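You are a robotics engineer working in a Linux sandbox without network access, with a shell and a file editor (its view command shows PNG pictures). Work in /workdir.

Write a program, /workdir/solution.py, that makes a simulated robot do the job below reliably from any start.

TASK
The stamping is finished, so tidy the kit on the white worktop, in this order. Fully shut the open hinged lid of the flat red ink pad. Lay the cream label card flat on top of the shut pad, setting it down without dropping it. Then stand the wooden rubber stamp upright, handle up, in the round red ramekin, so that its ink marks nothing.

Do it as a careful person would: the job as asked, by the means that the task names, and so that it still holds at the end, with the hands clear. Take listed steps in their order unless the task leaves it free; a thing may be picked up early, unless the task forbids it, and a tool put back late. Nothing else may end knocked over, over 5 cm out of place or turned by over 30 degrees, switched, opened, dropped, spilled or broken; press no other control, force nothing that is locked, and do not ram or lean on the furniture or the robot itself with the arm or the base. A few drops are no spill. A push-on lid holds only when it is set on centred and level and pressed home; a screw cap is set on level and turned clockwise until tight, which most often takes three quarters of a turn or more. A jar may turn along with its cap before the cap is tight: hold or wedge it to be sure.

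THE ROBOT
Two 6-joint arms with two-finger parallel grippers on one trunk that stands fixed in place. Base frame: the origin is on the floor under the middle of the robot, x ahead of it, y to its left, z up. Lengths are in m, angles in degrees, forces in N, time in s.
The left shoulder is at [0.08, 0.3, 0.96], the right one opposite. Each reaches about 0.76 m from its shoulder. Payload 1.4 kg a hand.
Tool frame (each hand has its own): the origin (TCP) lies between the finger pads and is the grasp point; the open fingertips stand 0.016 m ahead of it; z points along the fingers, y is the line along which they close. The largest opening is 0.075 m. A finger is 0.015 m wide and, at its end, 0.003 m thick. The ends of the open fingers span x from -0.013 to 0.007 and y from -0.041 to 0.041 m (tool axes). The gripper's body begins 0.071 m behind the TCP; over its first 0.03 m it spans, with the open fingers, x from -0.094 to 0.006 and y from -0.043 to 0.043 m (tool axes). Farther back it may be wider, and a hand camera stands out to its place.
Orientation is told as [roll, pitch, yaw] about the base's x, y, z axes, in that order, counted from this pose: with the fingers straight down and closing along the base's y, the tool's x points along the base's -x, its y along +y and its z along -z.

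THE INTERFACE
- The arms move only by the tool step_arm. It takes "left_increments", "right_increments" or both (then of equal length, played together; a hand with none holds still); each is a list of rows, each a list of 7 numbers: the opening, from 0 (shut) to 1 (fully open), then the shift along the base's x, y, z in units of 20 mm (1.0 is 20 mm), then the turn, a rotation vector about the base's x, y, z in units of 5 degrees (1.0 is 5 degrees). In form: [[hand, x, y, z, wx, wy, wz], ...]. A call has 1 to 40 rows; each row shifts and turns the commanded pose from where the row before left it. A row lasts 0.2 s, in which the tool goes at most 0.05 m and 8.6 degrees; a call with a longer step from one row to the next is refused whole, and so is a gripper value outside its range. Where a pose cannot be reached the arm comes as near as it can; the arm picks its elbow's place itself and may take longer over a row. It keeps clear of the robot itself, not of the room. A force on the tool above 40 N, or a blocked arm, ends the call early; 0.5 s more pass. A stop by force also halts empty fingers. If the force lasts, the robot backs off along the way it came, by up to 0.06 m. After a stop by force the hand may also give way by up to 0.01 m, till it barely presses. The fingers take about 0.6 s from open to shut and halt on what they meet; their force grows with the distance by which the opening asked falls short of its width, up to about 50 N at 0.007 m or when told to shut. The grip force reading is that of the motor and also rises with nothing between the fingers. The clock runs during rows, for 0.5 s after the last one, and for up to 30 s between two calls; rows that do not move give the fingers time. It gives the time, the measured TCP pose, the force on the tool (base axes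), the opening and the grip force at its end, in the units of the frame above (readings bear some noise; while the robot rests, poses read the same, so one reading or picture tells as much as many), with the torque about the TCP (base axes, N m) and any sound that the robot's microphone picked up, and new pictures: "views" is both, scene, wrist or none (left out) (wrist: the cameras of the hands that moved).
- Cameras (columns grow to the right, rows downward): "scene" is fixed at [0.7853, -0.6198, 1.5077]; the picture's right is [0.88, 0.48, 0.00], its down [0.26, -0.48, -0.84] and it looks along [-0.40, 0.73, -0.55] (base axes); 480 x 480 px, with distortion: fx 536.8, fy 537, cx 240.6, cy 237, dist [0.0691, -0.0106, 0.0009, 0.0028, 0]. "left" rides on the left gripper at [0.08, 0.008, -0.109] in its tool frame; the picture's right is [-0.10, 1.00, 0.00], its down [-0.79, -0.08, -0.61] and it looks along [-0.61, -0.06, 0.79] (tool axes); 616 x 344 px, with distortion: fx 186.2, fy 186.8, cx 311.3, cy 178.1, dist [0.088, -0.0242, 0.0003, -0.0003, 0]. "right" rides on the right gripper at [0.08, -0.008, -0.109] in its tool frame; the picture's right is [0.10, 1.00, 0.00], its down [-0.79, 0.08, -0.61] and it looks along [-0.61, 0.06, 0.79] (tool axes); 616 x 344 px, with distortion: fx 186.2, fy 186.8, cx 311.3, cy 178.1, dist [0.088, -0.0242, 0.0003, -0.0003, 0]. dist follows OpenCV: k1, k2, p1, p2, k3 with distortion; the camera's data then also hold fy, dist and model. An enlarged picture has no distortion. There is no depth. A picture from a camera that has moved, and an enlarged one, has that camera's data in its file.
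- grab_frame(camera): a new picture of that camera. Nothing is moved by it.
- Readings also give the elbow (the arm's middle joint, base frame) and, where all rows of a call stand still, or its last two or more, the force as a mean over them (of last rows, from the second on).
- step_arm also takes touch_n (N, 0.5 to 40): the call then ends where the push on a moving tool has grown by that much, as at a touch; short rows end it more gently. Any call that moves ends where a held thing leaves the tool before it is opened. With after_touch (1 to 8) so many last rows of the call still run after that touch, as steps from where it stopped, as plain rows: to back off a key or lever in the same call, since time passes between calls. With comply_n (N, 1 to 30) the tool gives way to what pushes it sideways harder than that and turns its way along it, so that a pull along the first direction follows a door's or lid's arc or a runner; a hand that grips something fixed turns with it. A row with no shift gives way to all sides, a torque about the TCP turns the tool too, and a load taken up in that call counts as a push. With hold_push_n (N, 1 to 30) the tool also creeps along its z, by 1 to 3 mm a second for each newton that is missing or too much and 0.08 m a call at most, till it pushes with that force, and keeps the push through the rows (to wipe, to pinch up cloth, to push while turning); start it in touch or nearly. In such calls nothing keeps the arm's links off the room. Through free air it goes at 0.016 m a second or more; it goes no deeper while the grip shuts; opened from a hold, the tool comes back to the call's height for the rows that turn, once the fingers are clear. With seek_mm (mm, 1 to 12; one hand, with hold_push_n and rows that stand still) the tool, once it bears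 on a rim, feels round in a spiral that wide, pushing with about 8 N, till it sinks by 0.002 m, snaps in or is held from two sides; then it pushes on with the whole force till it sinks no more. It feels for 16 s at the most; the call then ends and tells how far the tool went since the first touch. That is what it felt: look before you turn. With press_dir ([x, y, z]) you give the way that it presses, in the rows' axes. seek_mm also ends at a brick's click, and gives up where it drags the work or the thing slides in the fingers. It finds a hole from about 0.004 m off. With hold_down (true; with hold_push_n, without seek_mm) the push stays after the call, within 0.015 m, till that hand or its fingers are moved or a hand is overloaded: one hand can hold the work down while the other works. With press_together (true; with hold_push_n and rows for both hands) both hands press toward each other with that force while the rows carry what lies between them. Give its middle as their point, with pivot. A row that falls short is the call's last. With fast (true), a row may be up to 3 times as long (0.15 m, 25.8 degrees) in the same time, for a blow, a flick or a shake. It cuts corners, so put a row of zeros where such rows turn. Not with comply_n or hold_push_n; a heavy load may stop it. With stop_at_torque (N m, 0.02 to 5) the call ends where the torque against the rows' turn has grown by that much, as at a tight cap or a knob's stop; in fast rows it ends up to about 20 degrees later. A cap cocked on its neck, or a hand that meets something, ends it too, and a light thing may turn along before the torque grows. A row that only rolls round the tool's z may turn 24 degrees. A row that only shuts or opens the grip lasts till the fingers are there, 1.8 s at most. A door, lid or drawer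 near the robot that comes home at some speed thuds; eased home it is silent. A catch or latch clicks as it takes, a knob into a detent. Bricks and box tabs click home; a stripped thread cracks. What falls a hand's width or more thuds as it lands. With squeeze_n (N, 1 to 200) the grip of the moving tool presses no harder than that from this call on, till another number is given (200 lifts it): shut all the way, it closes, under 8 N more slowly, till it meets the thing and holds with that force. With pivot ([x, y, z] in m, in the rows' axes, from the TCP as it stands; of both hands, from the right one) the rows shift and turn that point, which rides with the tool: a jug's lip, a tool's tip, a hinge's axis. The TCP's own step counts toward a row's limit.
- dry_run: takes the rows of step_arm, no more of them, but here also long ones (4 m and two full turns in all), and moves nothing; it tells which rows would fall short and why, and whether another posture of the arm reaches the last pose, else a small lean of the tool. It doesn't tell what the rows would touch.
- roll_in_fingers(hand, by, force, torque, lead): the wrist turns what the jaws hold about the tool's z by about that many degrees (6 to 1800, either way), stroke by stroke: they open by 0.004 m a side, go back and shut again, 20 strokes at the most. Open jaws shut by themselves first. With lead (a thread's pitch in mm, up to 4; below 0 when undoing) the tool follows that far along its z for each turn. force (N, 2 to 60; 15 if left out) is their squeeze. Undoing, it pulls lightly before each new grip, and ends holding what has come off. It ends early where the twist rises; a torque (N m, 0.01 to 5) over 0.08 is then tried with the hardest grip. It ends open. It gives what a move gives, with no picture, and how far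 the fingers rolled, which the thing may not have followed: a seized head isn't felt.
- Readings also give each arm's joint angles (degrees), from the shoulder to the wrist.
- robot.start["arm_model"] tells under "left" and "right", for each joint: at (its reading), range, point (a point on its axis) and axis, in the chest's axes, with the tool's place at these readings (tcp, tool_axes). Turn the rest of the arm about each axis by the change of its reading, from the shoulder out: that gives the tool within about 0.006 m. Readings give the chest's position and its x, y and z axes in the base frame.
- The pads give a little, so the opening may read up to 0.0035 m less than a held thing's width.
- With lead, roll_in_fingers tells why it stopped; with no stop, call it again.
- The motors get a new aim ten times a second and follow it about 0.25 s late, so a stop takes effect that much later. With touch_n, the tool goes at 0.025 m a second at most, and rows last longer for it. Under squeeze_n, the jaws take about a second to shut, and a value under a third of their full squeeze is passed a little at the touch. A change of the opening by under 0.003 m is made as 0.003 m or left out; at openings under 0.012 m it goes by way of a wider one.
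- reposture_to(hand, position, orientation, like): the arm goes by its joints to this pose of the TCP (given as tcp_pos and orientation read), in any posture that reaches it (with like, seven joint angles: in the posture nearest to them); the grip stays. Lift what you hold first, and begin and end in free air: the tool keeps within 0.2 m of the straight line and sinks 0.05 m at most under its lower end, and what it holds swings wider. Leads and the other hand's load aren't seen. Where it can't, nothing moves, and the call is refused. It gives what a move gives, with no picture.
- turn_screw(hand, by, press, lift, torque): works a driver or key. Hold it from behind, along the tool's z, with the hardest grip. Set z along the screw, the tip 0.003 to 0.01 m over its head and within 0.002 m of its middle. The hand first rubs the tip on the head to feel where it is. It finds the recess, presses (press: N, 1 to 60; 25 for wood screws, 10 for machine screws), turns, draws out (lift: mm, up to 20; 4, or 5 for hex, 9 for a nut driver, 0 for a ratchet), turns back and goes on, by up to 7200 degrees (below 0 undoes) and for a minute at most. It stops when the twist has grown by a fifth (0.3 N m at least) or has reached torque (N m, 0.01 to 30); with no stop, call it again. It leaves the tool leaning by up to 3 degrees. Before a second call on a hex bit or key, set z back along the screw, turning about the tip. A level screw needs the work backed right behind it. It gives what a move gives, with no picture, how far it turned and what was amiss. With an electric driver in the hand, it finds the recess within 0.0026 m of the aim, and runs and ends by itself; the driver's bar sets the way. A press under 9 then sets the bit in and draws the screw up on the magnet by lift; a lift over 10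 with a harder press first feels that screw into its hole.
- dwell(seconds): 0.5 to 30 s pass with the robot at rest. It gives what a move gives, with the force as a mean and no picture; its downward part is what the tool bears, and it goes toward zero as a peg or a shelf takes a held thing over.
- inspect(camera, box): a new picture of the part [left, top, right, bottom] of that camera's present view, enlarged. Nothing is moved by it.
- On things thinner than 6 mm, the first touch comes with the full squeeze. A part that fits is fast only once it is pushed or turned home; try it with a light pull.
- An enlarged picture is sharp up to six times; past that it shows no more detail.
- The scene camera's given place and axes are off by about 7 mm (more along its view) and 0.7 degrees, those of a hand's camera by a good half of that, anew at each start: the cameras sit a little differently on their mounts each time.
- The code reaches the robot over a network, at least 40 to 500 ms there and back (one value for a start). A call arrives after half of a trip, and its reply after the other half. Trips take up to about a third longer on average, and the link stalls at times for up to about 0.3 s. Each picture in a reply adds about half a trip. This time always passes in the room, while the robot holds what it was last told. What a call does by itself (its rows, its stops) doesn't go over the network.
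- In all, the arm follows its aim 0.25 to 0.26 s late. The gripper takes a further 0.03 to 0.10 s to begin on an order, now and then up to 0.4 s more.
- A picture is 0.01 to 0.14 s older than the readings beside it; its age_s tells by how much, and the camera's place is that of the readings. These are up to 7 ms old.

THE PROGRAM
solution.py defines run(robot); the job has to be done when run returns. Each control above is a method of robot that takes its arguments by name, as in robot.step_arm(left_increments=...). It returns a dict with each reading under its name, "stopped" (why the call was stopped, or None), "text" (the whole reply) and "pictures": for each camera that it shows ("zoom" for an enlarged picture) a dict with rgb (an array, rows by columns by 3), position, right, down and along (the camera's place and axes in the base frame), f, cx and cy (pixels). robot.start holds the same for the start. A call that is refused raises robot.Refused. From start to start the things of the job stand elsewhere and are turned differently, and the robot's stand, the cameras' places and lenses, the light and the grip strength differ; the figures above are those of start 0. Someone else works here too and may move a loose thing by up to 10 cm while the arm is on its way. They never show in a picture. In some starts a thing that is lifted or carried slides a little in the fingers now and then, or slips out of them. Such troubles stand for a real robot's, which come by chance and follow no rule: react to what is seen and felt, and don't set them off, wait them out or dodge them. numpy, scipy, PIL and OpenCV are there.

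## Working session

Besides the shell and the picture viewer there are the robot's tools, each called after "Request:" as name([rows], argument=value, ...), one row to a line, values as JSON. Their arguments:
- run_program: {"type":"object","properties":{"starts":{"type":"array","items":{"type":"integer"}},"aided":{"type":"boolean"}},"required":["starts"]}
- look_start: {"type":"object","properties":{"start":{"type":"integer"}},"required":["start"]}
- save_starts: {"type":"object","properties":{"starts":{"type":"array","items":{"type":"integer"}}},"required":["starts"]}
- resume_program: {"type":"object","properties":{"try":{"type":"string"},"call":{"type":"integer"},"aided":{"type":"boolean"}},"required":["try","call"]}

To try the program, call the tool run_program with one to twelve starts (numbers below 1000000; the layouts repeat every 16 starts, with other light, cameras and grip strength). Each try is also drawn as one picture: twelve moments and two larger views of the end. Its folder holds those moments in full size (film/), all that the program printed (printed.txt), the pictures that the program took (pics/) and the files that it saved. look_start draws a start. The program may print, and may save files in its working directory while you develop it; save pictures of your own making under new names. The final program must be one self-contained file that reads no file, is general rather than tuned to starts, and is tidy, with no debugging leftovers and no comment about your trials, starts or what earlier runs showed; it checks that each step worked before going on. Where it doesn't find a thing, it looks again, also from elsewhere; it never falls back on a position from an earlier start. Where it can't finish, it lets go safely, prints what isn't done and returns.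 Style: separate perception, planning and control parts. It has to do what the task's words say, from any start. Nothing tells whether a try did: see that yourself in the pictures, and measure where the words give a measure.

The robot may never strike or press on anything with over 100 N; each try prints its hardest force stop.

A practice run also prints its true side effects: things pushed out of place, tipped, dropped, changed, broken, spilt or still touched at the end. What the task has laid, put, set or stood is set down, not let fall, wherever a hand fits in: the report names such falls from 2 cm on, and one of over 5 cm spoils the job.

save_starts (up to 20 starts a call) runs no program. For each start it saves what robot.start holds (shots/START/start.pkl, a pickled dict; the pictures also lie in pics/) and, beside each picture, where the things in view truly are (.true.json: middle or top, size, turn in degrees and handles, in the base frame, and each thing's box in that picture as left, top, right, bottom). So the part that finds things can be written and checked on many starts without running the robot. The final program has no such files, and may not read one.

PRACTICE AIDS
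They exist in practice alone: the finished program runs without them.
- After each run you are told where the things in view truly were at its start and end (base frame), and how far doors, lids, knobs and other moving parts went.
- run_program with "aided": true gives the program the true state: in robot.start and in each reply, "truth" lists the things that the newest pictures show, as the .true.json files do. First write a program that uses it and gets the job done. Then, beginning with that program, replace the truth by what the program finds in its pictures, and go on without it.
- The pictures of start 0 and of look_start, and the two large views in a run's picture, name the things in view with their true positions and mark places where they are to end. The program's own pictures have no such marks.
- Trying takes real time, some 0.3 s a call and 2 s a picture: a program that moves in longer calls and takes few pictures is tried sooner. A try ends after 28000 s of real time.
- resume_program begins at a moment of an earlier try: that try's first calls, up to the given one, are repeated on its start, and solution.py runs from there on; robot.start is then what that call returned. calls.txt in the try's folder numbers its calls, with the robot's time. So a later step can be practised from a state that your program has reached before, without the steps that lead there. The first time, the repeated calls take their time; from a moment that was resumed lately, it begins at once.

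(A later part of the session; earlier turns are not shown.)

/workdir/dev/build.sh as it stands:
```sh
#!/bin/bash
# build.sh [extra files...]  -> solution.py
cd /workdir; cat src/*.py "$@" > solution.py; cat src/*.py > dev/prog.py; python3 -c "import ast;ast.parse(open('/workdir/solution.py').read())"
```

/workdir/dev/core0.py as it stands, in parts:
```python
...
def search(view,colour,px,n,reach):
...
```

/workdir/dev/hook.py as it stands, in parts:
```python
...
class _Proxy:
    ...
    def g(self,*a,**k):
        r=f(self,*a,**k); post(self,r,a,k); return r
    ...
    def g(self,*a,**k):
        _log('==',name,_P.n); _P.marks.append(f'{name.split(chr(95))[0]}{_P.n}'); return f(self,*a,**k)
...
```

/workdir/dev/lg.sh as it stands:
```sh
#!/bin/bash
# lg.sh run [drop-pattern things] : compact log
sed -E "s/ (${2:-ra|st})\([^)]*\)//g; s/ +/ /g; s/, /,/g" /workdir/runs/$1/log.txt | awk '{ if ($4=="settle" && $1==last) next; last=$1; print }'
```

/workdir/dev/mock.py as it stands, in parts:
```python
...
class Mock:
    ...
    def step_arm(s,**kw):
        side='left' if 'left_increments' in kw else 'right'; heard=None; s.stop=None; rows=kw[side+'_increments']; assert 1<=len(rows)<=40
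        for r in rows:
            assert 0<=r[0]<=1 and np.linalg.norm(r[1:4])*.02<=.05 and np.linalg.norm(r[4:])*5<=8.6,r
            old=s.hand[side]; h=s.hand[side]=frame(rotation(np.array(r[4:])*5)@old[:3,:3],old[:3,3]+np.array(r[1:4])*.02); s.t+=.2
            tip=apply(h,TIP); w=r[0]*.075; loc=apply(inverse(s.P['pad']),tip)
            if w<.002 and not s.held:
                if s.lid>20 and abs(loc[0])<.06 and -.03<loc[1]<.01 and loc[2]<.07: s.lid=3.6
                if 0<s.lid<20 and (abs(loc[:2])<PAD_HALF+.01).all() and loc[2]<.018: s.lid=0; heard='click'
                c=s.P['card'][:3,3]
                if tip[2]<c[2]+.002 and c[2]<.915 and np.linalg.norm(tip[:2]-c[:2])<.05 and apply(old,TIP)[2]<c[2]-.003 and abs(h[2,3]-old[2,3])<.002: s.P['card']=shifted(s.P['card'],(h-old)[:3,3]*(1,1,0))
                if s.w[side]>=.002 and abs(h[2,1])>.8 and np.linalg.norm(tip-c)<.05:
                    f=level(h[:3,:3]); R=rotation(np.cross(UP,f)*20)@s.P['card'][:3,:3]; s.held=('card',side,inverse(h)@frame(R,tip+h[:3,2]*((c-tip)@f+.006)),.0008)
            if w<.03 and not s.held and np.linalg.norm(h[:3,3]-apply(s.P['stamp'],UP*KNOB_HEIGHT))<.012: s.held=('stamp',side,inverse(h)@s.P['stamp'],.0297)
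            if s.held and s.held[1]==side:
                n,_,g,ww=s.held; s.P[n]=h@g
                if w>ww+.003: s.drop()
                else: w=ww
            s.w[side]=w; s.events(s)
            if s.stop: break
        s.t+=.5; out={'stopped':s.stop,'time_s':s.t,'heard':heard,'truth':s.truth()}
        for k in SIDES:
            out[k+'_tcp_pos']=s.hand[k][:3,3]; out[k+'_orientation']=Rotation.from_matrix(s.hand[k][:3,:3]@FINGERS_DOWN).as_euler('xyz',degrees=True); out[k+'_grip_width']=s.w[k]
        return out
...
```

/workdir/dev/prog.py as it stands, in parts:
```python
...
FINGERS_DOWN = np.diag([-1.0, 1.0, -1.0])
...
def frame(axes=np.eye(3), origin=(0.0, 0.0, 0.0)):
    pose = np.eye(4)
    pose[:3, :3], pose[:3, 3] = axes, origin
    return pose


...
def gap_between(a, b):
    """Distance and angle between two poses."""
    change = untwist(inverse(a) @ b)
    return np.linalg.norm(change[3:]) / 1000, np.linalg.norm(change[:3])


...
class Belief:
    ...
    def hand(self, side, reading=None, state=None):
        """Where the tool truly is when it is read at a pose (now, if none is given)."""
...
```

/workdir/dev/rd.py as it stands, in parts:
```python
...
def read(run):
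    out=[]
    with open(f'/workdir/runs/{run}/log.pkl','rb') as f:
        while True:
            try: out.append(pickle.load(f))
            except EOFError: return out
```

```bash
cd /workdir; cat src/22_view.py; cat runs/021_start0/printed.txt
```

```text
# ======================================================================================
# Perception: pictures
# ======================================================================================

NOMINAL_WORKTOP = 0.91
EDGE_BLEED = 0.3  # pixels by which the white ground eats into a thing's outline
SEARCH_AREA = np.mgrid[0.30:0.76:0.004, -0.24:0.60:0.004, 0:1].reshape(3, -1).T


def ramp(values, zero, one):
    return np.clip((values - zero) / (one - zero), 0, 1)


def sample(image, pixels, outside=0.0):
    if not pixels.size:
        return np.zeros(pixels.shape[:-1] + image.shape[2:])
    flat = pixels.reshape(len(pixels), -1, 2).astype(np.float32)
    values = cv2.remap(image, flat, None, cv2.INTER_LINEAR, borderValue=outside)
    return values.reshape(pixels.shape[:-1] + image.shape[2:])


def camera_pose(picture):
    u, _, v = np.linalg.svd(np.c_[picture["right"], picture["down"], picture["along"]])
    return frame(u @ v, picture["position"])


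class View:
    """One picture, rid of its distortion, balanced to the white worktop and sorted by colour."""

    def __init__(self, camera, picture):
        self.camera, self.given = camera, camera_pose(picture)
        self.focal = np.array([picture["f"], picture.get("fy", picture["f"])])
        self.centre = np.array([picture["cx"], picture["cy"]])
        self.size = picture["rgb"].shape[1::-1]
        rgb, self.blank = self._undistorted(picture)
        self._sort_colours(cv2.GaussianBlur(rgb, (0, 0), 0.6) / self._white(rgb))

    def _undistorted(self, picture):
        lens = np.r_[np.c_[np.diag(self.focal), self.centre], [[0, 0, 1]]]
        source = cv2.initUndistortRectifyMap(lens, np.array(picture.get("dist", np.zeros(5))), None, lens,
                                             self.size, cv2.CV_32FC2)[0]
        rgb = cv2.remap(picture["rgb"], source, None, cv2.INTER_CUBIC).astype(np.float32)
        return rgb, (~self.shows(source)).astype(np.float32)

    def _white(self, rgb):
        area = SEARCH_AREA[(abs(SEARCH_AREA[:, :2] - (0.55, 0.15)) < (0.16, 0.22)).all(1)]
        pixels = self.pixels_of(self.given, area + UP * NOMINAL_WORKTOP)
        pixels = pixels[self.shows(pixels)].astype(int)
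        colours = rgb[pixels[:, 1], pixels[:, 0]] if len(pixels) > 100 else rgb.reshape(-1, 3)[::37]
        brightness = colours.min(1)
        return np.maximum(np.median(colours[brightness >= np.median(brightness)], axis=0), 1)

    def _sort_colours(self, image):
        r, g, b = cv2.split(image)
        red, yellow = np.log((r + 0.04) / (g + 0.04)), np.log((g + 0.04) / (b + 0.04))
        self.chroma, self.light = np.dstack([r - g, g - b]), image.min(2)
        paint = (ramp(red, 0.25, 0.6) * ramp(yellow, -0.22, -0.12)
                 * ramp(yellow - 0.35 * red, 0.15, 0.05) * ramp(r, 0.1, 0.18))
        shade = ramp(image.max(2), 0.5, 0.3) * ramp(red, 0.4, 0.25)
        self.colours = {
            "red": cv2.morphologyEx(paint, cv2.MORPH_CLOSE, np.ones((5, 5))),
            "sheen": ramp(red, 0.1, 0.16) * ramp(red, 0.5, 0.4) * ramp(abs(yellow), 0.1, 0.06),
            "wood": ramp(red, 0.1, 0.22) * ramp(red, 0.8, 0.6) * ramp(yellow, 0.15, 0.3) * ramp(r, 0.15, 0.25),
            "cream": ramp(yellow, 0.008, 0.064) * ramp(yellow, 0.34, 0.24) * ramp(red, 0.22, 0.14) * ramp(g, 0.35, 0.5),
            "pink": ramp(red, 0.2, 0.3) * ramp(yellow, -0.12, -0.2) * ramp(g, 0.2, 0.3),
            "dark": cv2.morphologyEx(shade, cv2.MORPH_OPEN, np.ones((5, 5))),
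            "bright": 4 * np.log(self.light + 0.04),
        }

    def project(self, points):
        return points[..., :2] / np.maximum(points[..., 2:], 1e-3) * self.focal + self.centre

    def pixels_of(self, camera, points):
        return self.project(apply(inverse(camera), points))

    def shows(self, pixels):
        return ((pixels >= 1) & (pixels <= np.subtract(self.size, 2))).all(-1)

    def pixels_per_mm(self, points):
        return self.focal[0] / max(np.median(points[:, 2]), 0.03) / 1000

    def hides(self, shape, line):
        """Which outline points lie beyond the picture or behind something else."""
        inner, outer = line.pixels - 2.5 * line.normals, line.pixels + 2.5 * line.normals
        covers = [sample(self.blank, inner, 1), sample(self.blank, outer, 1)]
        if shape.colour != "dark":
            covers += [sample(self.colours[other], inner) for other in self.colours
                       if other not in (shape.colour, "bright")]
        covers += [sample(self.colours[other], outer) for other in shape.covered_by + shape.lost_against]
        return np.max(covers, axis=0) > 0.6

    def edges(self, shape, line, reach):
        """How far out along its normal each outline point finds the colour's end, and whether it does."""
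        def across(image, steps, outside=0.0):
            return sample(image, line.pixels[:, None] + steps[..., None] * line.normals[:, None], outside)

        def windows(values):
            return np.lib.stride_tricks.sliding_window_view(values, 7, axis=1)

        steps = np.arange(-reach - 3, reach + 4)
        fall = windows(across(self.colours[shape.colour], steps)) @ np.array([1, 1, 1, 0, -1, -1, -1]) / 3
        fall *= windows(across(self.blank, steps, 1)).max(2) < 0.5
        for other in shape.covered_by:
            fall *= windows(across(self.colours[other], steps)).max(2) < 0.6
        best = (np.minimum(fall, 1 + fall / 20) * (1 - 0.4 * (steps[3:-3] / reach) ** 2)).argmax(1)
        shift = steps[3:-3][best].astype(float)
        signal = self.light[..., None] if shape.colour in ("dark", "bright") else self.chroma
        fine = np.arange(-3, 3.1, 0.5)
        for _ in range(2):
            profile = across(signal, shift[:, None] + fine)
            profile = profile - profile[:, -2:].mean(1, keepdims=True)
            contrast = profile[:, :2].mean(1, keepdims=True)
            share = np.clip((profile * contrast).sum(2) / ((contrast**2).sum(2) + 1e-9), 0, 1)
            shift += np.clip((share[:, 1:] + share[:, :-1]).sum(1) / 4 - 3, -1.5, 1.5)
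        return shift + EDGE_BLEED, fall[np.arange(len(best)), best] > 0.35


# ======================================================================================
# Perception: fitting a shape to a picture
# ======================================================================================

@dataclass
class Fit:
    """A shape laid on a picture, with what the picture says of a further change to it.

    The change is a twist, a turn of the lid and a swelling of the outline in mm; `rows` times
    the change should equal `wanted`, up to unit noise. `support` counts the outline points that
    lie on an edge; `agreement` is their share of those in plain sight, `coverage` that of all.
    """
    pose: np.ndarray
    angle: float
    rows: np.ndarray
    wanted: np.ndarray
    swelling: float
    agreement: float
    coverage: float
    support: int

    @property
    def merit(self):
        return self.support * self.agreement**2


def outline_slopes(view, pose, line, scale):
    """Pixels that each outline point moves outward per unit of change (see Fit)."""
    points = apply(pose, line.points)
    sideways = line.normals * view.focal / points[:, 2:]
    pull = np.c_[sideways, -(sideways * points[:, :2]).sum(1) / points[:, 2]] @ pose[:3, :3]
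    lid = -np.cross(line.points - HINGE, pull)[:, 0] * line.on_lid
    return np.c_[np.radians(np.cross(line.points, pull)), pull / 1000, np.radians(lid), np.full(len(lid), scale)]


def fit_shape(view, shape, pose, angle, spread, screens=()):
    """Pull a shape onto its edges from a pose in the camera's frame, known with the covariance `spread`."""
    line = shape.outline(view, pose, angle)
    if view.shows(line.pixels).sum() < 8:
        return None
    scale = view.pixels_per_mm(apply(pose, line.points[view.shows(line.pixels)]))
    noise = np.hypot(0.4, 0.35 * scale)
    stiffness = np.linalg.inv(block_diag(spread, (noise / scale) ** 2))
    change = np.zeros(8)
    for reach_mm in (10, 10, 6, 4, 2.5, 2):
        reach = int(max(3, reach_mm * scale))
        now, lid = pose @ twist(change), angle + change[6]
        line = shape.outline(view, now, lid)
        if len(line.points) < 8:
            return None
        screened = np.any([screen.covers(line.pixels, margin=3) for screen in screens], axis=0)
        shift, found = view.edges(shape, line, reach)
        found &= ~screened
        if found.sum() < 8:
            return None
        slopes = outline_slopes(view, now, line, scale)
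        wanted, step = shift - scale * change[7], np.zeros(8)
        for softness in (reach / 2, reach / 4, reach / 8):
            left_over = (wanted - slopes @ step) / max(softness, 1.5 * noise)
            weights = found / (1 + left_over**2) / noise**2 * min(1, 30 / found.sum())
            step = np.linalg.solve(slopes.T * weights @ slopes + stiffness,
                                   slopes.T * weights @ wanted - stiffness @ change)
        change += step
    agreeing = found & (abs(wanted - slopes @ step) < 2.5 * noise)
    expected = agreeing | ~(screened | view.hides(shape, line))
    reduced = np.linalg.qr(np.c_[slopes, shift] * np.sqrt(weights * agreeing)[:, None], mode="r")[:8]
    in_sight = max(len(found) - screened.sum(), 0.6 * len(found))
    return Fit(now, lid, reduced[:, :8], reduced[:, 8], noise / scale,
               agreeing.sum() / max(expected.sum(), 1), agreeing.sum() / in_sight, agreeing.sum())


def likely_places(view, camera, shape, postures, area):
    """The best few guesses (pose, lid angle) for a shape in any posture and yaw over the area."""
    colour = view.colours[shape.colour]
    area = area[view.shows(view.pixels_of(camera, area))]
    if not len(area):
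        return []
    distance = cv2.distanceTransform((colour < 0.5).astype(np.uint8), cv2.DIST_L2, 3)
    points = apply(inverse(camera), area + UP * 0.01)
    area = area[sample(distance, view.project(points), 1e3) * points[:, 2] / view.focal[0] < 0.02]
    cells, cell_of = np.unique(np.floor(area[:, :2] / 0.08), axis=0, return_inverse=True)
    guesses = []
    for cell in range(len(cells)):
        places = area[cell_of.ravel() == cell]
        middle = places.mean(0)
        offsets = (places - middle) @ camera[:3, :3]
        depth = max(2.0, 4 * view.pixels_per_mm(apply(inverse(camera), places)))
        best = (0.2, None, None)
        for (posture, angle), yaw in product(postures, np.arange(0, shape.period, 12)):
            pose = inverse(camera) @ standing(middle, yaw) @ posture
            line = shape.outline(view, pose, angle)
            line = line.where(slice(None, None, len(line.points) // 40 + 1))
            if len(line.points) < 8 or min(cv2.minAreaRect(line.pixels.astype(np.float32))[1]) < 8:
                continue
            pixels = view.project(apply(pose, line.points) + offsets[:, None])
            scores = sum(sample(colour, pixels - k * line.normals) - sample(colour, pixels + k * line.normals)
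                         for k in (depth / 2, depth)).mean(1) / 2
            if scores.max() > best[0]:
                best = (scores.max(), standing(places[scores.argmax()], yaw) @ posture, angle)
        if best[1] is not None:
            guesses.append(best)
    return [guess[1:] for guess in sorted(guesses, key=lambda guess: -guess[0])[:4]]


def likely_edge(view, camera):
    """Where the worktop ends toward the robot: the first steady fall of brightness from within."""
    xs = np.arange(0.48, 0.24, -0.002)
    points = np.stack(np.meshgrid(xs, np.arange(-0.05, 0.35, 0.01), [0.0], indexing="ij"), -1)[:, :, 0]
    pixels = view.pixels_of(camera, points)
    light = np.where(view.shows(pixels), sample(view.colours["bright"], pixels), np.nan)
    fall = light[:-8] - light[8:]
    share = (fall > 0.5).sum(1) / np.maximum(np.isfinite(fall).sum(1), 12)
    steady = np.flatnonzero(share > 0.6)
    if not len(steady):
        return []
    first = steady[steady < steady[0] + 8]
    return [(standing((xs[4:-4][first].mean(), 0, 0), 0), 0.0)]


up [[0.2543, 0.3003, 1.0877], [-0.2, -24.5, -0.1], None] ['stopped', 'text', 'time_s', "left joints allow a turn about the tool's z of", 'truth', 'pictures']
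DRY every row is in reach ['stopped', 'text', 'every row is in reach', 'truth', 'pictures']
DRY left hand would fall short: row 1 (row 1: joint 4 at its end (1 is at the shoulder); short by 0.55 m and 0.0 degrees; no clear posture reaches the last pose from here)
still [[0.2543, 0.3003, 1.0877], [-0.2, -24.6, -0.1], None] ['stopped', 'text', 'time_s', "left joints allow a turn about the tool's z of", 'truth', 'pictures']
rep [[0.2549, 0.2998, 1.0868], [0.0, -25.0, -0.3], None] ['stopped', 'text', 'time_s', 'truth', 'pictures']
0.7999999999999998 time_s: 4.0
left_tcp_pos: [0.2549, 0.2998, 1.0868]
left_orientation: [0.0, -25.0, -0.3]
left_contact_force: [1.6, 0.9, 1.7]
left_moment: [0.03, 0.04, 0.02]
left_grip_width: 0.0749
left_gripper_force: 
still [[0.2549, 0.2998, 1.0867], [0.0, -25.0, -0.3], None] ['stopped', 'text', 'time_s', "left joints allow a turn about the tool's z of", 'truth', 'pictures']
DRY left hand would fall short: row 1 (row 1: joint 4 at its end (1 is at the shoulder); short by 0.547 m and 0.0 degrees; no clear posture reaches the last pose from here)
```

```bash
cd /workdir/dev; export OMP_NUM_THREADS=1 OPENBLAS_NUM_THREADS=1
python3 - <<'E'
p='/workdir/dev/mock.py'; s=open(p).read()
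s=s.replace("""        s.t+=.5; out={'stopped':s.stop,""","""        return s.reply(heard)
    def reposture_to(s,hand,position,orientation,like):
        assert len(like)==7
        new=frame(Rotation.from_euler('xyz',orientation,degrees=True).as_matrix()@FINGERS_DOWN,position); g=gap_between(new,s.hand[hand]); assert g[0]<.02 and g[1]<4,g
        s.hand[hand]=new; s.stop=None; return s.reply(None)
    def reply(s,heard):
        s.t+=.5; out={'stopped':s.stop,""")
s=s.replace("out[k+'_grip_width']=s.w[k]","out[k+'_grip_width']=s.w[k]; out[k+'_joint angles']=[0]*7")
open(p,'w').write(s)
E
./build.sh dev/hook.py; time python3 mock.py 0 3
```

```text
Done: the pad is shut, the card lies on it and the stamp stands in the ramekin.
tip16 press28 drag37 pinch47 put58 grasp70 put81 review100 calls 107 sim 109s real 18s
   card [-3. -4. 18.] stamp [-0.  0.  8.] lid 0
Done: the pad is shut, the card lies on it and the stamp stands in the ramekin.
tip24 press37 drag46 drag60 pinch73 put82 grasp94 put104 review125 calls 132 sim 136s real 23s
   card [-1. -6. 18.] stamp [-0.  0.  8.] lid 0
real	0m41.392s
user	0m40.627s
sys	0m0.891s
```

```bash
cd /workdir; ls runs/020_start220 | head -20; dev/lg.sh 020_start220 'ra|st|ca' | sed -n '1,60p' | cut -c1-170
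```

```text
calls.txt
film
film.png
log.pkl
log.txt
pics
printed.txt
solution.py
v007.jpg
v008.jpg
v009.jpg
v011.jpg
v013.jpg
v015.jpg
v018.jpg
v020.jpg
v021.jpg
v022.jpg
v025.jpg
v027.jpg
 1 2s l glide tip[281,300,91] err[-1.8,-0.8,1.3] w74.9 T pa(602,-41,0,y-160,t0) lid92.2
 2 4s r glide tip[281,-296,91] err[0.1,2.3,1.4] w74.9 T pa(602,-41,0,y-160,t0) lid92.2
 3 6s l travel tip[319,306,260] err[-2.1,-2.0,0.8] w74.9 T pa(602,-41,0,y-160,t0) lid92.2
 5 9s r travel tip[308,-197,258] err[-2.1,-2.4,-0.7] w74.9 T pa(602,-41,0,y-160,t0) lid92.2
 v007 sc saw prsc- want prsce moved E pa(593,-36,-0,y-160,t0) lid91.7
 v008 le saw prsc- want prsce moved E pa(600,-40,-0,y-161,t0) lid92.3
 v009 ri saw prsc- want prsce moved E pa(604,-40,-0,y-161,t0) lid91.6
 10 15s l travel tip[348,268,194] err[-0.8,-0.5,-2.7] w74.9 T pa(602,-41,0,y-160,t0) lid92.2
 v011 le saw prsc- want prsce moved E pa(601,-38,-0,y-161,t0) lid92.0
 12 19s l travel tip[470,136,178] err[-0.5,0.3,0.2] w74.9 T pa(602,-41,0,y-160,t0) lid92.2
 v013 le saw p--ce want prsce moved E pa(601,-41,0,y-161,t0) lid92.2 e377
 14 26s l travel tip[485,262,179] err[4.0,3.0,0.5] w74.9 T pa(602,-41,0,y-160,t0) lid92.2
 v015 le saw -rs-- want prsce moved E pa(600,-40,0,y-160,t0) lid92.1 e376
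 16 30s l travel tip[317,309,261] err[-3.8,0.0,1.7] w74.9 T pa(602,-41,0,y-160,t0) lid92.2
 17 32s r travel tip[335,-29,180] err[-2.3,3.4,2.4] w74.9 T pa(602,-41,0,y-160,t0) lid92.2
 v018 ri saw pr-c- want prsce moved E pa(601,-40,0,y-160,t0) lid92.0 e377
 19 36s r travel tip[439,30,172] err[-0.8,1.8,1.4] w74.9 T pa(602,-41,0,y-160,t0) lid92.2
 v020 ri saw -rsce want prsce moved E pa(603,-39,0,y-160,t0) lid92.1 e379
== tip_lid 20
 v021 sc saw pr-c- want moved E pa(603,-39,0,y-160,t0) lid92.0 e379
 v022 le saw prsc- want moved E pa(602,-40,0,y-160,t0) lid92.1 e378
 23 40s r grip tip[439,29,172] err[-0.3,1.6,0.0] w0.0 T pa(602,-41,0,y-160,t0) lid92.2
 24 45s r travel tip[604,-112,136] err[2.0,-1.1,3.2] w0.0 T pa(602,-41,0,y-160,t0) lid92.2
 v025 sc saw p--c- want p moved E pa(602,-40,0,y-160,t0) lid92.1 e378
 26 48s r glide tip[623,-99,92] err[-0.7,1.5,2.1] w0.0 T pa(602,-41,0,y-160,t0) lid92.2
 v027 ri saw p---- want p moved E pa(602,-40,0,y-160,t0) lid92.0 e378
 28 50s r glide tip[623,-99,68] err[-1.2,1.7,0.0] w0.0 T pa(602,-41,0,y-160,t0) lid92.2
 v029 ri saw p---- want p moved E pa(602,-40,0,y-160,t0) lid91.9 e378
 30 53s r brush tip[598,-30,44] err[-0.3,-0.1,-4.7] w0.0 T pa(666,29,0,y-179,t0) lid92.4
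 31 54s r glide tip[598,-29,76] err[-0.1,0.4,-7.0] w0.0 T pa(666,29,0,y-179,t0) lid92.4
 v032 ri saw p---- want p moved p E pa(667,31,-0,y-179,t0) lid91.7 e378
 v033 sc saw p--c- want p moved p E pa(667,29,-0,y-179,t0) lid92.1 e378
 v035 ri saw p---- want p moved E pa(667,29,-0,y-179,t0) lid92.0 e378
== tip_lid 35
 v036 sc saw --sc- want moved E pa(667,29,-0,y-179,t0) lid91.9 e378
 v037 le saw prsc- want moved E pa(666,28,0,y-179,t0) lid92.0 e378
 38 63s r travel tip[639,-52,119] err[-1.5,-1.7,-5.8] w0.0 T pa(666,29,0,y-179,t0) lid92.4
 v039 ri saw p---- want p moved E pa(666,28,0,y-179,t0) lid92.1 e378
 40 66s r glide tip[666,-36,92] err[-1.1,0.6,2.2] w0.0 T pa(666,29,0,y-179,t0) lid92.4
 v041 ri saw p---- want p moved E pa(667,29,-0,y-179,t0) lid92.3 e378
 42 68s r glide tip[671,-36,72] err[3.4,-0.2,3.4] w0.0 T pa(666,29,0,y-179,t0) lid92.4
 v043 ri saw p---- want p moved E pa(667,29,0,y-179,t0) lid92.4 e378
 44 72s r brush tip[669,43,55] err[2.4,2.8,6.0] w0.0 T pa(666,29,0,y-179,t0) lid3.6
 45 73s r glide tip[663,41,66] err[-3.9,1.3,-16.7] w0.0 T pa(666,29,0,y-179,t0) lid3.6
 v046 ri saw p---- want p moved E pa(667,28,0,y-179,t0) lid3.5 e378
== press_lid 46
 v047 sc saw prsc- want moved E pa(667,29,0,y-179,t0) lid3.4 e378
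 v048 le saw prsc- want moved E pa(667,29,-0,y-179,t0) lid3.6 e378
 50 80s r grip tip[308,-195,257] err[-1.5,-1.6,-2.4] w74.9 T pa(666,29,0,y-179,t0) lid3.6
 50 80s r travel tip[308,-195,257] err[-1.5,-1.6,-2.4] w74.9 T pa(666,29,0,y-179,t0) lid3.6
 51 82s l grip tip[318,308,258] err[-3.1,0.5,1.3] w0.0 T pa(666,29,0,y-179,t0) lid3.6
 52 86s l travel tip[671,51,81] err[0.9,-0.7,4.0] w0.0 T pa(666,29,0,y-179,t0) lid3.6
 v053 le saw pr--- want p moved E pa(667,30,-0,y-179,t0) lid3.6 e378
 54 88s l glide tip[671,51,35] err[1.5,-0.7,3.5] w0.0 T pa(666,29,0,y-179,t0) lid3.6
 57 92s l settle tip[670,51,33] err[0.7,-0.3,1.8] w0.0 T pa(666,29,0,y-179,t0) lid3.6
 v058 le saw pr--- want p moved E pa(667,30,-0,y-179,t0) lid3.5 e378
 59 94s l press tip[669,51,22] err[-0.6,-0.5,-3.7] w0.0 T pa(667,28,0,y-179,t0) lid2.0
 !! 60 click None
 60 95s l press tip[668,52,18] err[-1.9,1.0,-7.3] w0.0 T pa(666,28,0,y-179,t0) lid-0.0
 61 98s l glide tip[668,53,65] err[0.2,0.5,-2.9] w0.0 T pa(666,28,0,y-179,t0) lid0.0
```

```bash
cd /workdir; dev/lg.sh 020_start220 'ra|st' | grep -E "T pa|==" | sed -E 's/ tip\[/ [/; s/err\[[^]]*\]//' | sed -n '30,200p' | awk 'NR%3==0' | cut -c1-150; for r in 015_start9 016_start9; do echo $r; cat runs/$r/printed.txt | tail -3; dev/lg.sh $r 'ra|st|ca' | grep -E "T pa|==" | sed -E 's/ tip\[/ [/; s/err\[[^]]*\]//' | sed -n '6,26p' | cut -c1-120; done
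```

```text
 60 95s l press [668,52,18]  w0.0 T pa(666,28,0,y-179,t0) ca(451,-13,1,y110,t0) lid-0.0
 65 103s l travel [463,-12,52]  w0.0 T pa(666,28,0,y-179,t0) ca(451,-13,1,y110,t0) lid-0.0
 72 113s l slide [398,-11,7]  w0.0 T pa(666,28,0,y-179,t0) ca(395,-11,1,y110,t0) lid0.0
 77 119s l travel [407,-8,48]  w0.0 T pa(666,28,0,y-179,t0) ca(394,-11,1,y110,t0) lid0.0
 84 126s l slide [397,-9,7]  w0.0 T pa(666,28,0,y-179,t0) ca(388,-8,1,y110,t0) lid-0.0
 90 137s l grip [318,307,264]  w74.9 T pa(666,28,0,y-179,t0) ca(387,-7,1,y110,t0) lid-0.0
 92 142s r travel [348,9,85]  w71.0 T pa(666,28,0,y-179,t0) ca(387,-7,1,y110,t0) lid0.0
 96 148s r settle [369,-1,22]  w71.0 T pa(666,28,0,y-179,t0) ca(387,-7,1,y110,t0) lid0.0
== put_card 98
 101 163s r grip [661,31,99]  w45.2 T pa(666,28,0,y-179,t0) ca(639,29,18,y171,t0) lid0.0
 110 176s r grip [305,-194,256]  w74.9 T pa(666,28,0,y-179,t0) ca(639,22,18,y172,t0) lid0.0
 112 182s l travel [578,25,62]  w0.0 T pa(666,28,0,y-179,t0) ca(639,21,18,y172,t0) lid0.0
 118 190s l brush [605,26,16]  w0.0 T pa(669,28,0,y-179,t0) ca(637,16,38,y164,t41) lid0.0
 127 202s l travel [562,21,63]  w0.0 T pa(669,28,0,y-179,t0) ca(615,22,18,y180,t0) lid0.0
 134 213s l brush [610,22,14]  w0.0 T pa(669,28,0,y-179,t0) ca(652,23,18,y-174,t0) lid0.0
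 141 224s l grip [431,351,99]  w74.9 T pa(669,28,0,y-179,t0) ca(652,22,18,y-174,t0) lid0.0
 146 230s l settle [464,354,54]  w74.9 T pa(669,28,0,y-179,t0) ca(652,21,18,y-174,t0) lid0.0
 152 237s l grip [475,355,48]  w40.2 T pa(669,28,0,y-179,t0) ca(652,21,18,y-174,t0) lid0.0
 154 242s l glide [475,356,116]  w16.4 T pa(669,28,0,y-179,t0) ca(652,21,18,y-174,t0) lid0.0
 157 250s l glide [590,220,171]  w45.2 T pa(669,28,0,y-179,t0) ca(652,21,18,y-174,t0) lid0.0
 167 264s l travel [472,135,178]  w74.9 T pa(669,28,0,y-179,t0) ca(652,21,18,y-174,t0) lid0.0
 176 278s l travel [415,351,96]  w74.9 T pa(669,28,0,y-179,t0) ca(652,21,18,y-174,t0) lid0.0
 181 284s l grip [458,357,44]  w40.2 T pa(669,28,0,y-179,t0) ca(652,21,18,y-174,t0) lid0.0
 183 289s l glide [461,358,118]  w30.0 T pa(669,28,0,y-179,t0) ca(652,21,18,y-174,t0) lid0.0
 187 296s l settle [633,212,108]  w30.0 T pa(669,28,0,y-179,t0) ca(652,21,18,y-174,t0) lid0.0
 195 304s l glide [634,211,76]  w30.0 T pa(669,28,0,y-179,t0) ca(652,21,18,y-174,t0) lid0.0
 200 311s l brush [635,213,52]  w30.0 T pa(669,28,0,y-179,t0) ca(652,21,18,y-174,t0) lid0.0
== review 205
 212 325s l travel [323,309,259]  w74.9 T pa(669,28,0,y-179,t0) ca(652,21,18,y-174,t0) lid0.0
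015_start9
36.7 [520, 137, 966] [451, 66, 917] 175.0 3.6 None
38.2 [521, 135, 1001] [451, 66, 917] 175.0 3.6 None
40.9 [521, 134, 1001] [451, 66, 917] 175.0 3.6 None
016_start9
33.9 [519, 138, 964] [451, 66, 917] 180.0 3.6 None
35.4 [520, 136, 1000] [451, 66, 917] 180.0 3.6 None
38.1 [520, 136, 1000] [451, 66, 917] 180.0 3.6 Nonesed: can't read /workdir/runs/015_start9/log.txt: No such file or directory
sed: can't read /workdir/runs/016_start9/log.txt: No such file or directory
```

```bash
cd /workdir; cat runs/015_start9/printed.txt | cut -c1-100; echo; cat runs/016_start9/printed.txt | cut -c1-100; tail -30 runs/015_start9/solution.py; diff runs/015_start9/solution.py runs/016_start9/solution.py
```

```text
30.5 [511, 72, 986] [526, 125, 917] 174.0 92.2 None
32.2 [514, 95, 985] [526, 125, 917] 174.0 76.0 None
33.9 [515, 115, 980] [526, 125, 917] 174.0 39.7 None
35.6 [520, 134, 968] [469, 80, 917] 175.0 3.6 None
36.7 [520, 137, 966] [451, 66, 917] 175.0 3.6 None
38.2 [521, 135, 1001] [451, 66, 917] 175.0 3.6 None
40.9 [521, 134, 1001] [451, 66, 917] 175.0 3.6 None

33.9 [519, 138, 964] [451, 66, 917] 180.0 3.6 None
35.4 [520, 136, 1000] [451, 66, 917] 180.0 3.6 None
38.1 [520, 136, 1000] [451, 66, 917] 180.0 3.6 None

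ROWS=[[0.0, -0.04833794021908977, 0.31488050782360333, 0.21065841585836687, -0.1029240199417035, -0.1185987444522073, 0.03543519682448147], [0.0, 0.02753034884978023, 0.25322833027021824, 0.14207185026026137, -0.07439508312104051, -0.11336670277381611, -0.0026448161306652338], [0.0, 0.047870682677914056, 0.23950017406860133, -0.1492414606719783, 0.0020979943160431757, 0.00015362311504990827, -0.002618079254353216], [0.0, 0.047941442820220725, 0.23942326444197637, -0.14914098059132241, 0.002122508587399538, 0.00013470551330671017, -0.0026006065878718424], [0.0, 0.04800857205926046, 0.23935169043501417, -0.1490448749514428, 0.002147344999680301, 0.00011657742133146804, -0.0025827426548603667], [0.0, 0.048072544313865206, 0.23928492917754465, -0.1489526283885989, 0.0021724870708028656, 9.925943319647729e-05, -0.002564497496101105], [0.0, 0.0277109716945112, 0.2143799952083185, 0.02755309493285285, -0.0009383685593226246, -0.0029836899109362642, -0.0009320469949769284], [0.0, 0.027749762225476315, 0.21435274714700012, 0.027579918696307715, -0.0009197024823853201, -0.002999395951506198, -0.000919193456004575], [0.0, 0.027788097050113203, 0.21432702544370574, 0.027606621467701764, -0.0009007986748346679, -0.003014581442695419, -0.00090604716801542], [0.0, 0.027682218024288607, 0.21516175477830218, -0.020572840987265195, -0.0008852616873980337, -0.0030406045786542627, -0.0008956183967378593], [0.0, 0.027720599759534226, 0.2151324754329692, -0.020540318438982963, -0.0008657595265228544, -0.0030548083572618213, -0.0008818057439560276], [0.0, 0.027758351727391606, 0.21510480265732254, -0.02050827547479539, -0.000846048300692959, -0.003068445050587003, -0.0008677132828254211], [0.0, 0.02631478469632964, 0.2055567465171909, -0.06767939120111421, -0.0007901307420218216, -0.0029441440577535824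, -0.0008153960376640653], [0.0, 0.026350643298056475, 0.20552742378041958, -0.0676397447752386, -0.0007717841804534656, -0.0029555455523470418, -0.0008020545941083178], [0.0, 0.026385770551340393, 0.20549961821280868, -0.06760084631131091, -0.0007532850868973305, -0.002966421141734385, -0.0007884855336860178], [0.0, 0.023666421385204472, 0.1860369259897715, -0.1114891613907043, -0.0006661436147491279, -0.0026942020812106907, -0.0007015728031100605], [0.0, 0.023698238941499694, 0.18600936849637179, -0.11144208207183315, -0.0006507636868757845, -0.0027022689037710626, -0.0006901205518314856], [0.0, 0.02372935804776377, 0.18598308274159758, -0.11139587358213188, -0.0006352930246088089, -0.002709926923626568, -0.0006785124743248756], [0.0, 0.019859729225452094, 0.1575517130504786, -0.14988915320839902, -0.0005263283612613685, -0.002301208223234088, -0.0005652496572090831], [0.0, 0.019887162928711177, 0.15752725144617813, -0.14983535571003181, -0.0005151149688409026, -0.0023061482250505455, -0.0005567307143644388], [0.0, 0.019914084776684327, 0.1575037232967813, -0.14978241101639145, -0.000503859127176769, -0.00231083135447894, -0.0005481247211948577], [0.0, 0.0, 0.0, 0.0, 0.0, 0.0, 0.0]]
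UP=[[0.0, 0.11697245476355311, -0.08893709880553463, 0.9931062061621643, -0.03903044069505356, -0.11309376201004599, -0.01336155207415241], [0.0, -0.025501948561645893, -0.0283439342972841, 0.501475498469145, 0.00788479374893343, -0.005328426683004361, -0.013253773441048352], [0.0, -0.025621304138850887, -0.028238912694733553, 0.5011895978624947, 0.007877261051147557, -0.005341286759828107, -0.013252122430796428], [0.0, 0.0, 0.0, 0.0, 0.0, 0.0, 0.0]]
def show(r):
    T={t['name']:t for t in r.get('truth',[])}
    p=T.get('ink pad'); print(round(r['time_s'],1),[round(1000*v) for v in r['left_tcp_pos']],p and [round(1000*v) for v in p['centre']],p and p['yaw'],T.get('ink pad lid',{}).get('now'),r.get('heard'))
def run(robot):
    for k in range(0,22,5): show(robot.step_arm(left_increments=ROWS[k:k+5]))
    show(robot.step_arm(left_increments=UP))
    show(robot.dwell(seconds=2))
8c8
<     for k in range(0,22,5): show(robot.step_arm(left_increments=ROWS[k:k+5]))
---
>     show(robot.step_arm(left_increments=ROWS))
```

```bash
cd /workdir; python3 - <<'E'
import re,glob,numpy as np
for f in sorted(glob.glob('runs/01[34789]_*/log.txt')+glob.glob('runs/020_*/log.txt')):
    prev=None;prevline=None;step=None;hist=[]
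    for l in open(f):
        if l.startswith('=='): step=l.split()[1]; hist=[]
        m=re.search(r' T.* pa\((-?\d+),(-?\d+),(-?\d+),y(-?\d+)',l)
        if not m: continue
        p=np.array(list(map(int,m.groups())));t=re.search(r'(\d+)s (\w) (\w+) tip\[([^]]*)\]',l)
        hist.append(t.group(3))
        if prev is not None and np.linalg.norm(p[:2]-prev[:2])>12: print(f[5:-8],step,'>'.join(hist),t.group(1),'tip',t.group(4),'from',prev.tolist(),'d',(p-prev).tolist(),re.search(r'lid\S+',l).group(0))
        prev=p
E
```

```text
013_start2 tip_lid travel>travel>glide>brush 61 tip 431, 151, 48 from [418, 147, 0, 108] d [87, 6, 0, -5] lid95.6
013_start9 tip_lid travel>glide>brush 34 tip 530, 138, 46 from [526, 125, 0, 174] d [57, 30, 0, -13] lid76.4
014_start9 tip_lid travel>glide>brush 34 tip 529, 137, 45 from [526, 125, 0, 174] d [-76, -59, 0, 4] lid3.6
018_start202 press_lid travel>glide 39 tip 607, 119, 25 from [609, 143, 0, -8] d [-25, -62, 0, -2] lide
018_start207 tip_lid grip>travel>glide>glide 36 tip 521, 166, 64 from [573, 127, 0, 51] d [0, -68, 0, -12] lide
018_start9 tip_lid grip>travel>glide>glide>brush 38 tip 532, 139, 45 from [526, 125, 0, 174] d [71, -3, 0, -15] lid91.9
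019_start211 put_card glide>glide>glide>settle>glide>settle 141 tip 471, 113, 46 from [475, 108, 0, 109] d [14, 11, 0, 9] lid-0.0
020_start220 tip_lid grip>travel>glide>glide>brush 53 tip 598, -30, 44 from [602, -41, 0, -160] d [64, 70, 0, -19] lid92.4
```

```bash
cd /workdir; cat > dev/padcreep.py <<'E'
import re,glob,sys,numpy as np
for f in sorted(sum((glob.glob(f'/workdir/runs/{p}*/log.txt') for p in sys.argv[1:]),[])):
    rows=[];step=None
    for l in open(f):
        if l.startswith('=='): step=l.split()[1]
        m=re.search(r'(\d+)s .* T.* pa\((-?\d+),(-?\d+),(-?\d+),y(-?\d+).* lid(-?[\d.]+)',l)
        if m and float(m.group(6))<.5: rows.append((step,*map(int,m.groups()[:5])))
    if not rows: continue
    a=rows[0];b=rows[-1];put=next((r for r in rows if r[0]=='put_card'),a);gr=next((r for r in rows if r[0]=='grasp_stamp'),b)
    d=lambda p,q:f'{q[1]-p[1]:4d}s ({q[2]-p[2]:3d},{q[3]-p[3]:3d},{q[5]-p[5]:3d})'
    print(f[14:-8].ljust(14),'yaw',str(a[5]).rjust(4),d(a,put),d(put,gr),d(gr,b),' total',d(a,b))
E
python3 dev/padcreep.py 018 019 020
```

```text
018_start107   yaw -106   69s (  0,  0,  0)   24s (  1,  1,  0)   50s (  0,  0,  0)  total  143s (  1,  1,  0)
018_start200   yaw  -13   95s ( -1,  1,  0)   45s ( -2,  3,  2)   54s (  0,  0,  0)  total  194s ( -3,  4,  2)
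018_start201   yaw  174   66s (  0,  0,  0)   29s (  0,  0,  0)   60s (  0,  0,  0)  total  155s (  0,  0,  0)
018_start202   yaw  -10   37s ( -5,  2,  0)   28s (  0,  1,  0)   42s (  0,  0,  0)  total  107s ( -5,  3,  0)
018_start203   yaw -107   89s ( -1,  0,  1)   38s (  1,  1,  0)   60s (  0,  0,  0)  total  187s (  0,  1,  1)
018_start205   yaw   -4   48s (  0, -1,  0)   27s (  1,  1,  0)   43s (  0,  0,  0)  total  118s (  1,  0,  0)
018_start206   yaw  176   68s ( -1, -6,  0)   34s (  0, -1,  0)   47s (  0,  0,  0)  total  149s ( -1, -7,  0)
018_start207   yaw   39   60s ( -1,  1,  0)   33s (  1,  0,  0)   60s (  0,  0,  0)  total  153s (  0,  1,  0)
018_start9     yaw  159   81s ( -3, -7,  1)   32s ( -1, -2,  0)   45s ( -1, -2,  0)  total  158s ( -5,-11,  1)
019_start208   yaw  157   52s ( -1, -1,  0)   38s (  0,  0,  0)   60s (  0,  0,  0)  total  150s ( -1, -1,  0)
019_start209   yaw   90   53s ( -5,  0,  0)   28s ( -1,  0,  0)   51s (  0,  0,  0)  total  132s ( -6,  0,  0)
019_start210   yaw  108   68s ( -1,  2,  0)   28s ( -2,  1,  0)   51s (  0,  0,  0)  total  147s ( -3,  3,  0)
019_start211   yaw  108   82s (-17, -5,  1)   30s ( 15, 10, 10)   56s (  0,  0,  0)  total  168s ( -2,  5, 11)
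019_start212   yaw   83   59s (  0,  0,  0)   27s (  0,  0,  0)   44s (  0,  0,  0)  total  130s (  0,  0,  0)
019_start213   yaw -143   64s ( 13,-16,  1)   34s (  1, -2,  0)   49s (  0,  0,  0)  total  147s ( 14,-18,  1)
019_start215   yaw  -89   42s ( -2,  1,  0)   25s (  0,  0,  0)   50s (  0,  0,  0)  total  117s ( -2,  1,  0)
019_start216   yaw  -13   54s (  1,  4,  0)   28s (  0,  4,  1)   47s (  0,  0,  0)  total  129s (  1,  8,  1)
019_start217   yaw  174   58s (  0,  0,  0)   27s (  0,  0,  0)   41s (  0,  0,  0)  total  126s (  0,  0,  0)
019_start218   yaw   -8   47s ( -2,  0,  0)   32s ( -3,  6,  1)   57s (  0,  0,  0)  total  136s ( -5,  6,  1)
019_start219   yaw -107   78s (  1,  0,  1)   24s (  0,  0,  0)   49s (  0,  0,  0)  total  151s (  1,  0,  1)
020_start214   yaw -109   85s (  0,  0,  0)  488s (  1,  1,  0)    0s (  0,  0,  0)  total  573s (  1,  1,  0)
020_start220   yaw -179   61s (  0,  0,  0)   68s (  3,  0,  0)  101s (  0,  0,  0)  total  230s (  3,  0,  0)
020_start221   yaw   -4   66s ( -1,  7,  0)   96s (  1,  8,  0)   43s (  0,  0,  0)  total  205s (  0, 15,  0)
020_start222   yaw  176   79s ( -1, -7,  0)   31s (  0,  0,  0)   88s (  0,  0,  0)  total  198s ( -1, -7,  0)
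020_start223   yaw   51   57s ( -4,  3,  0)  281s (-15, 15,  2)    0s (  0,  0,  0)  total  338s (-19, 18,  2)
020_start231   yaw  -89   35s ( -1,  1,  0)   27s (  0,  0,  0)  148s (  0,  0,  0)  total  210s ( -1,  1,  0)
```

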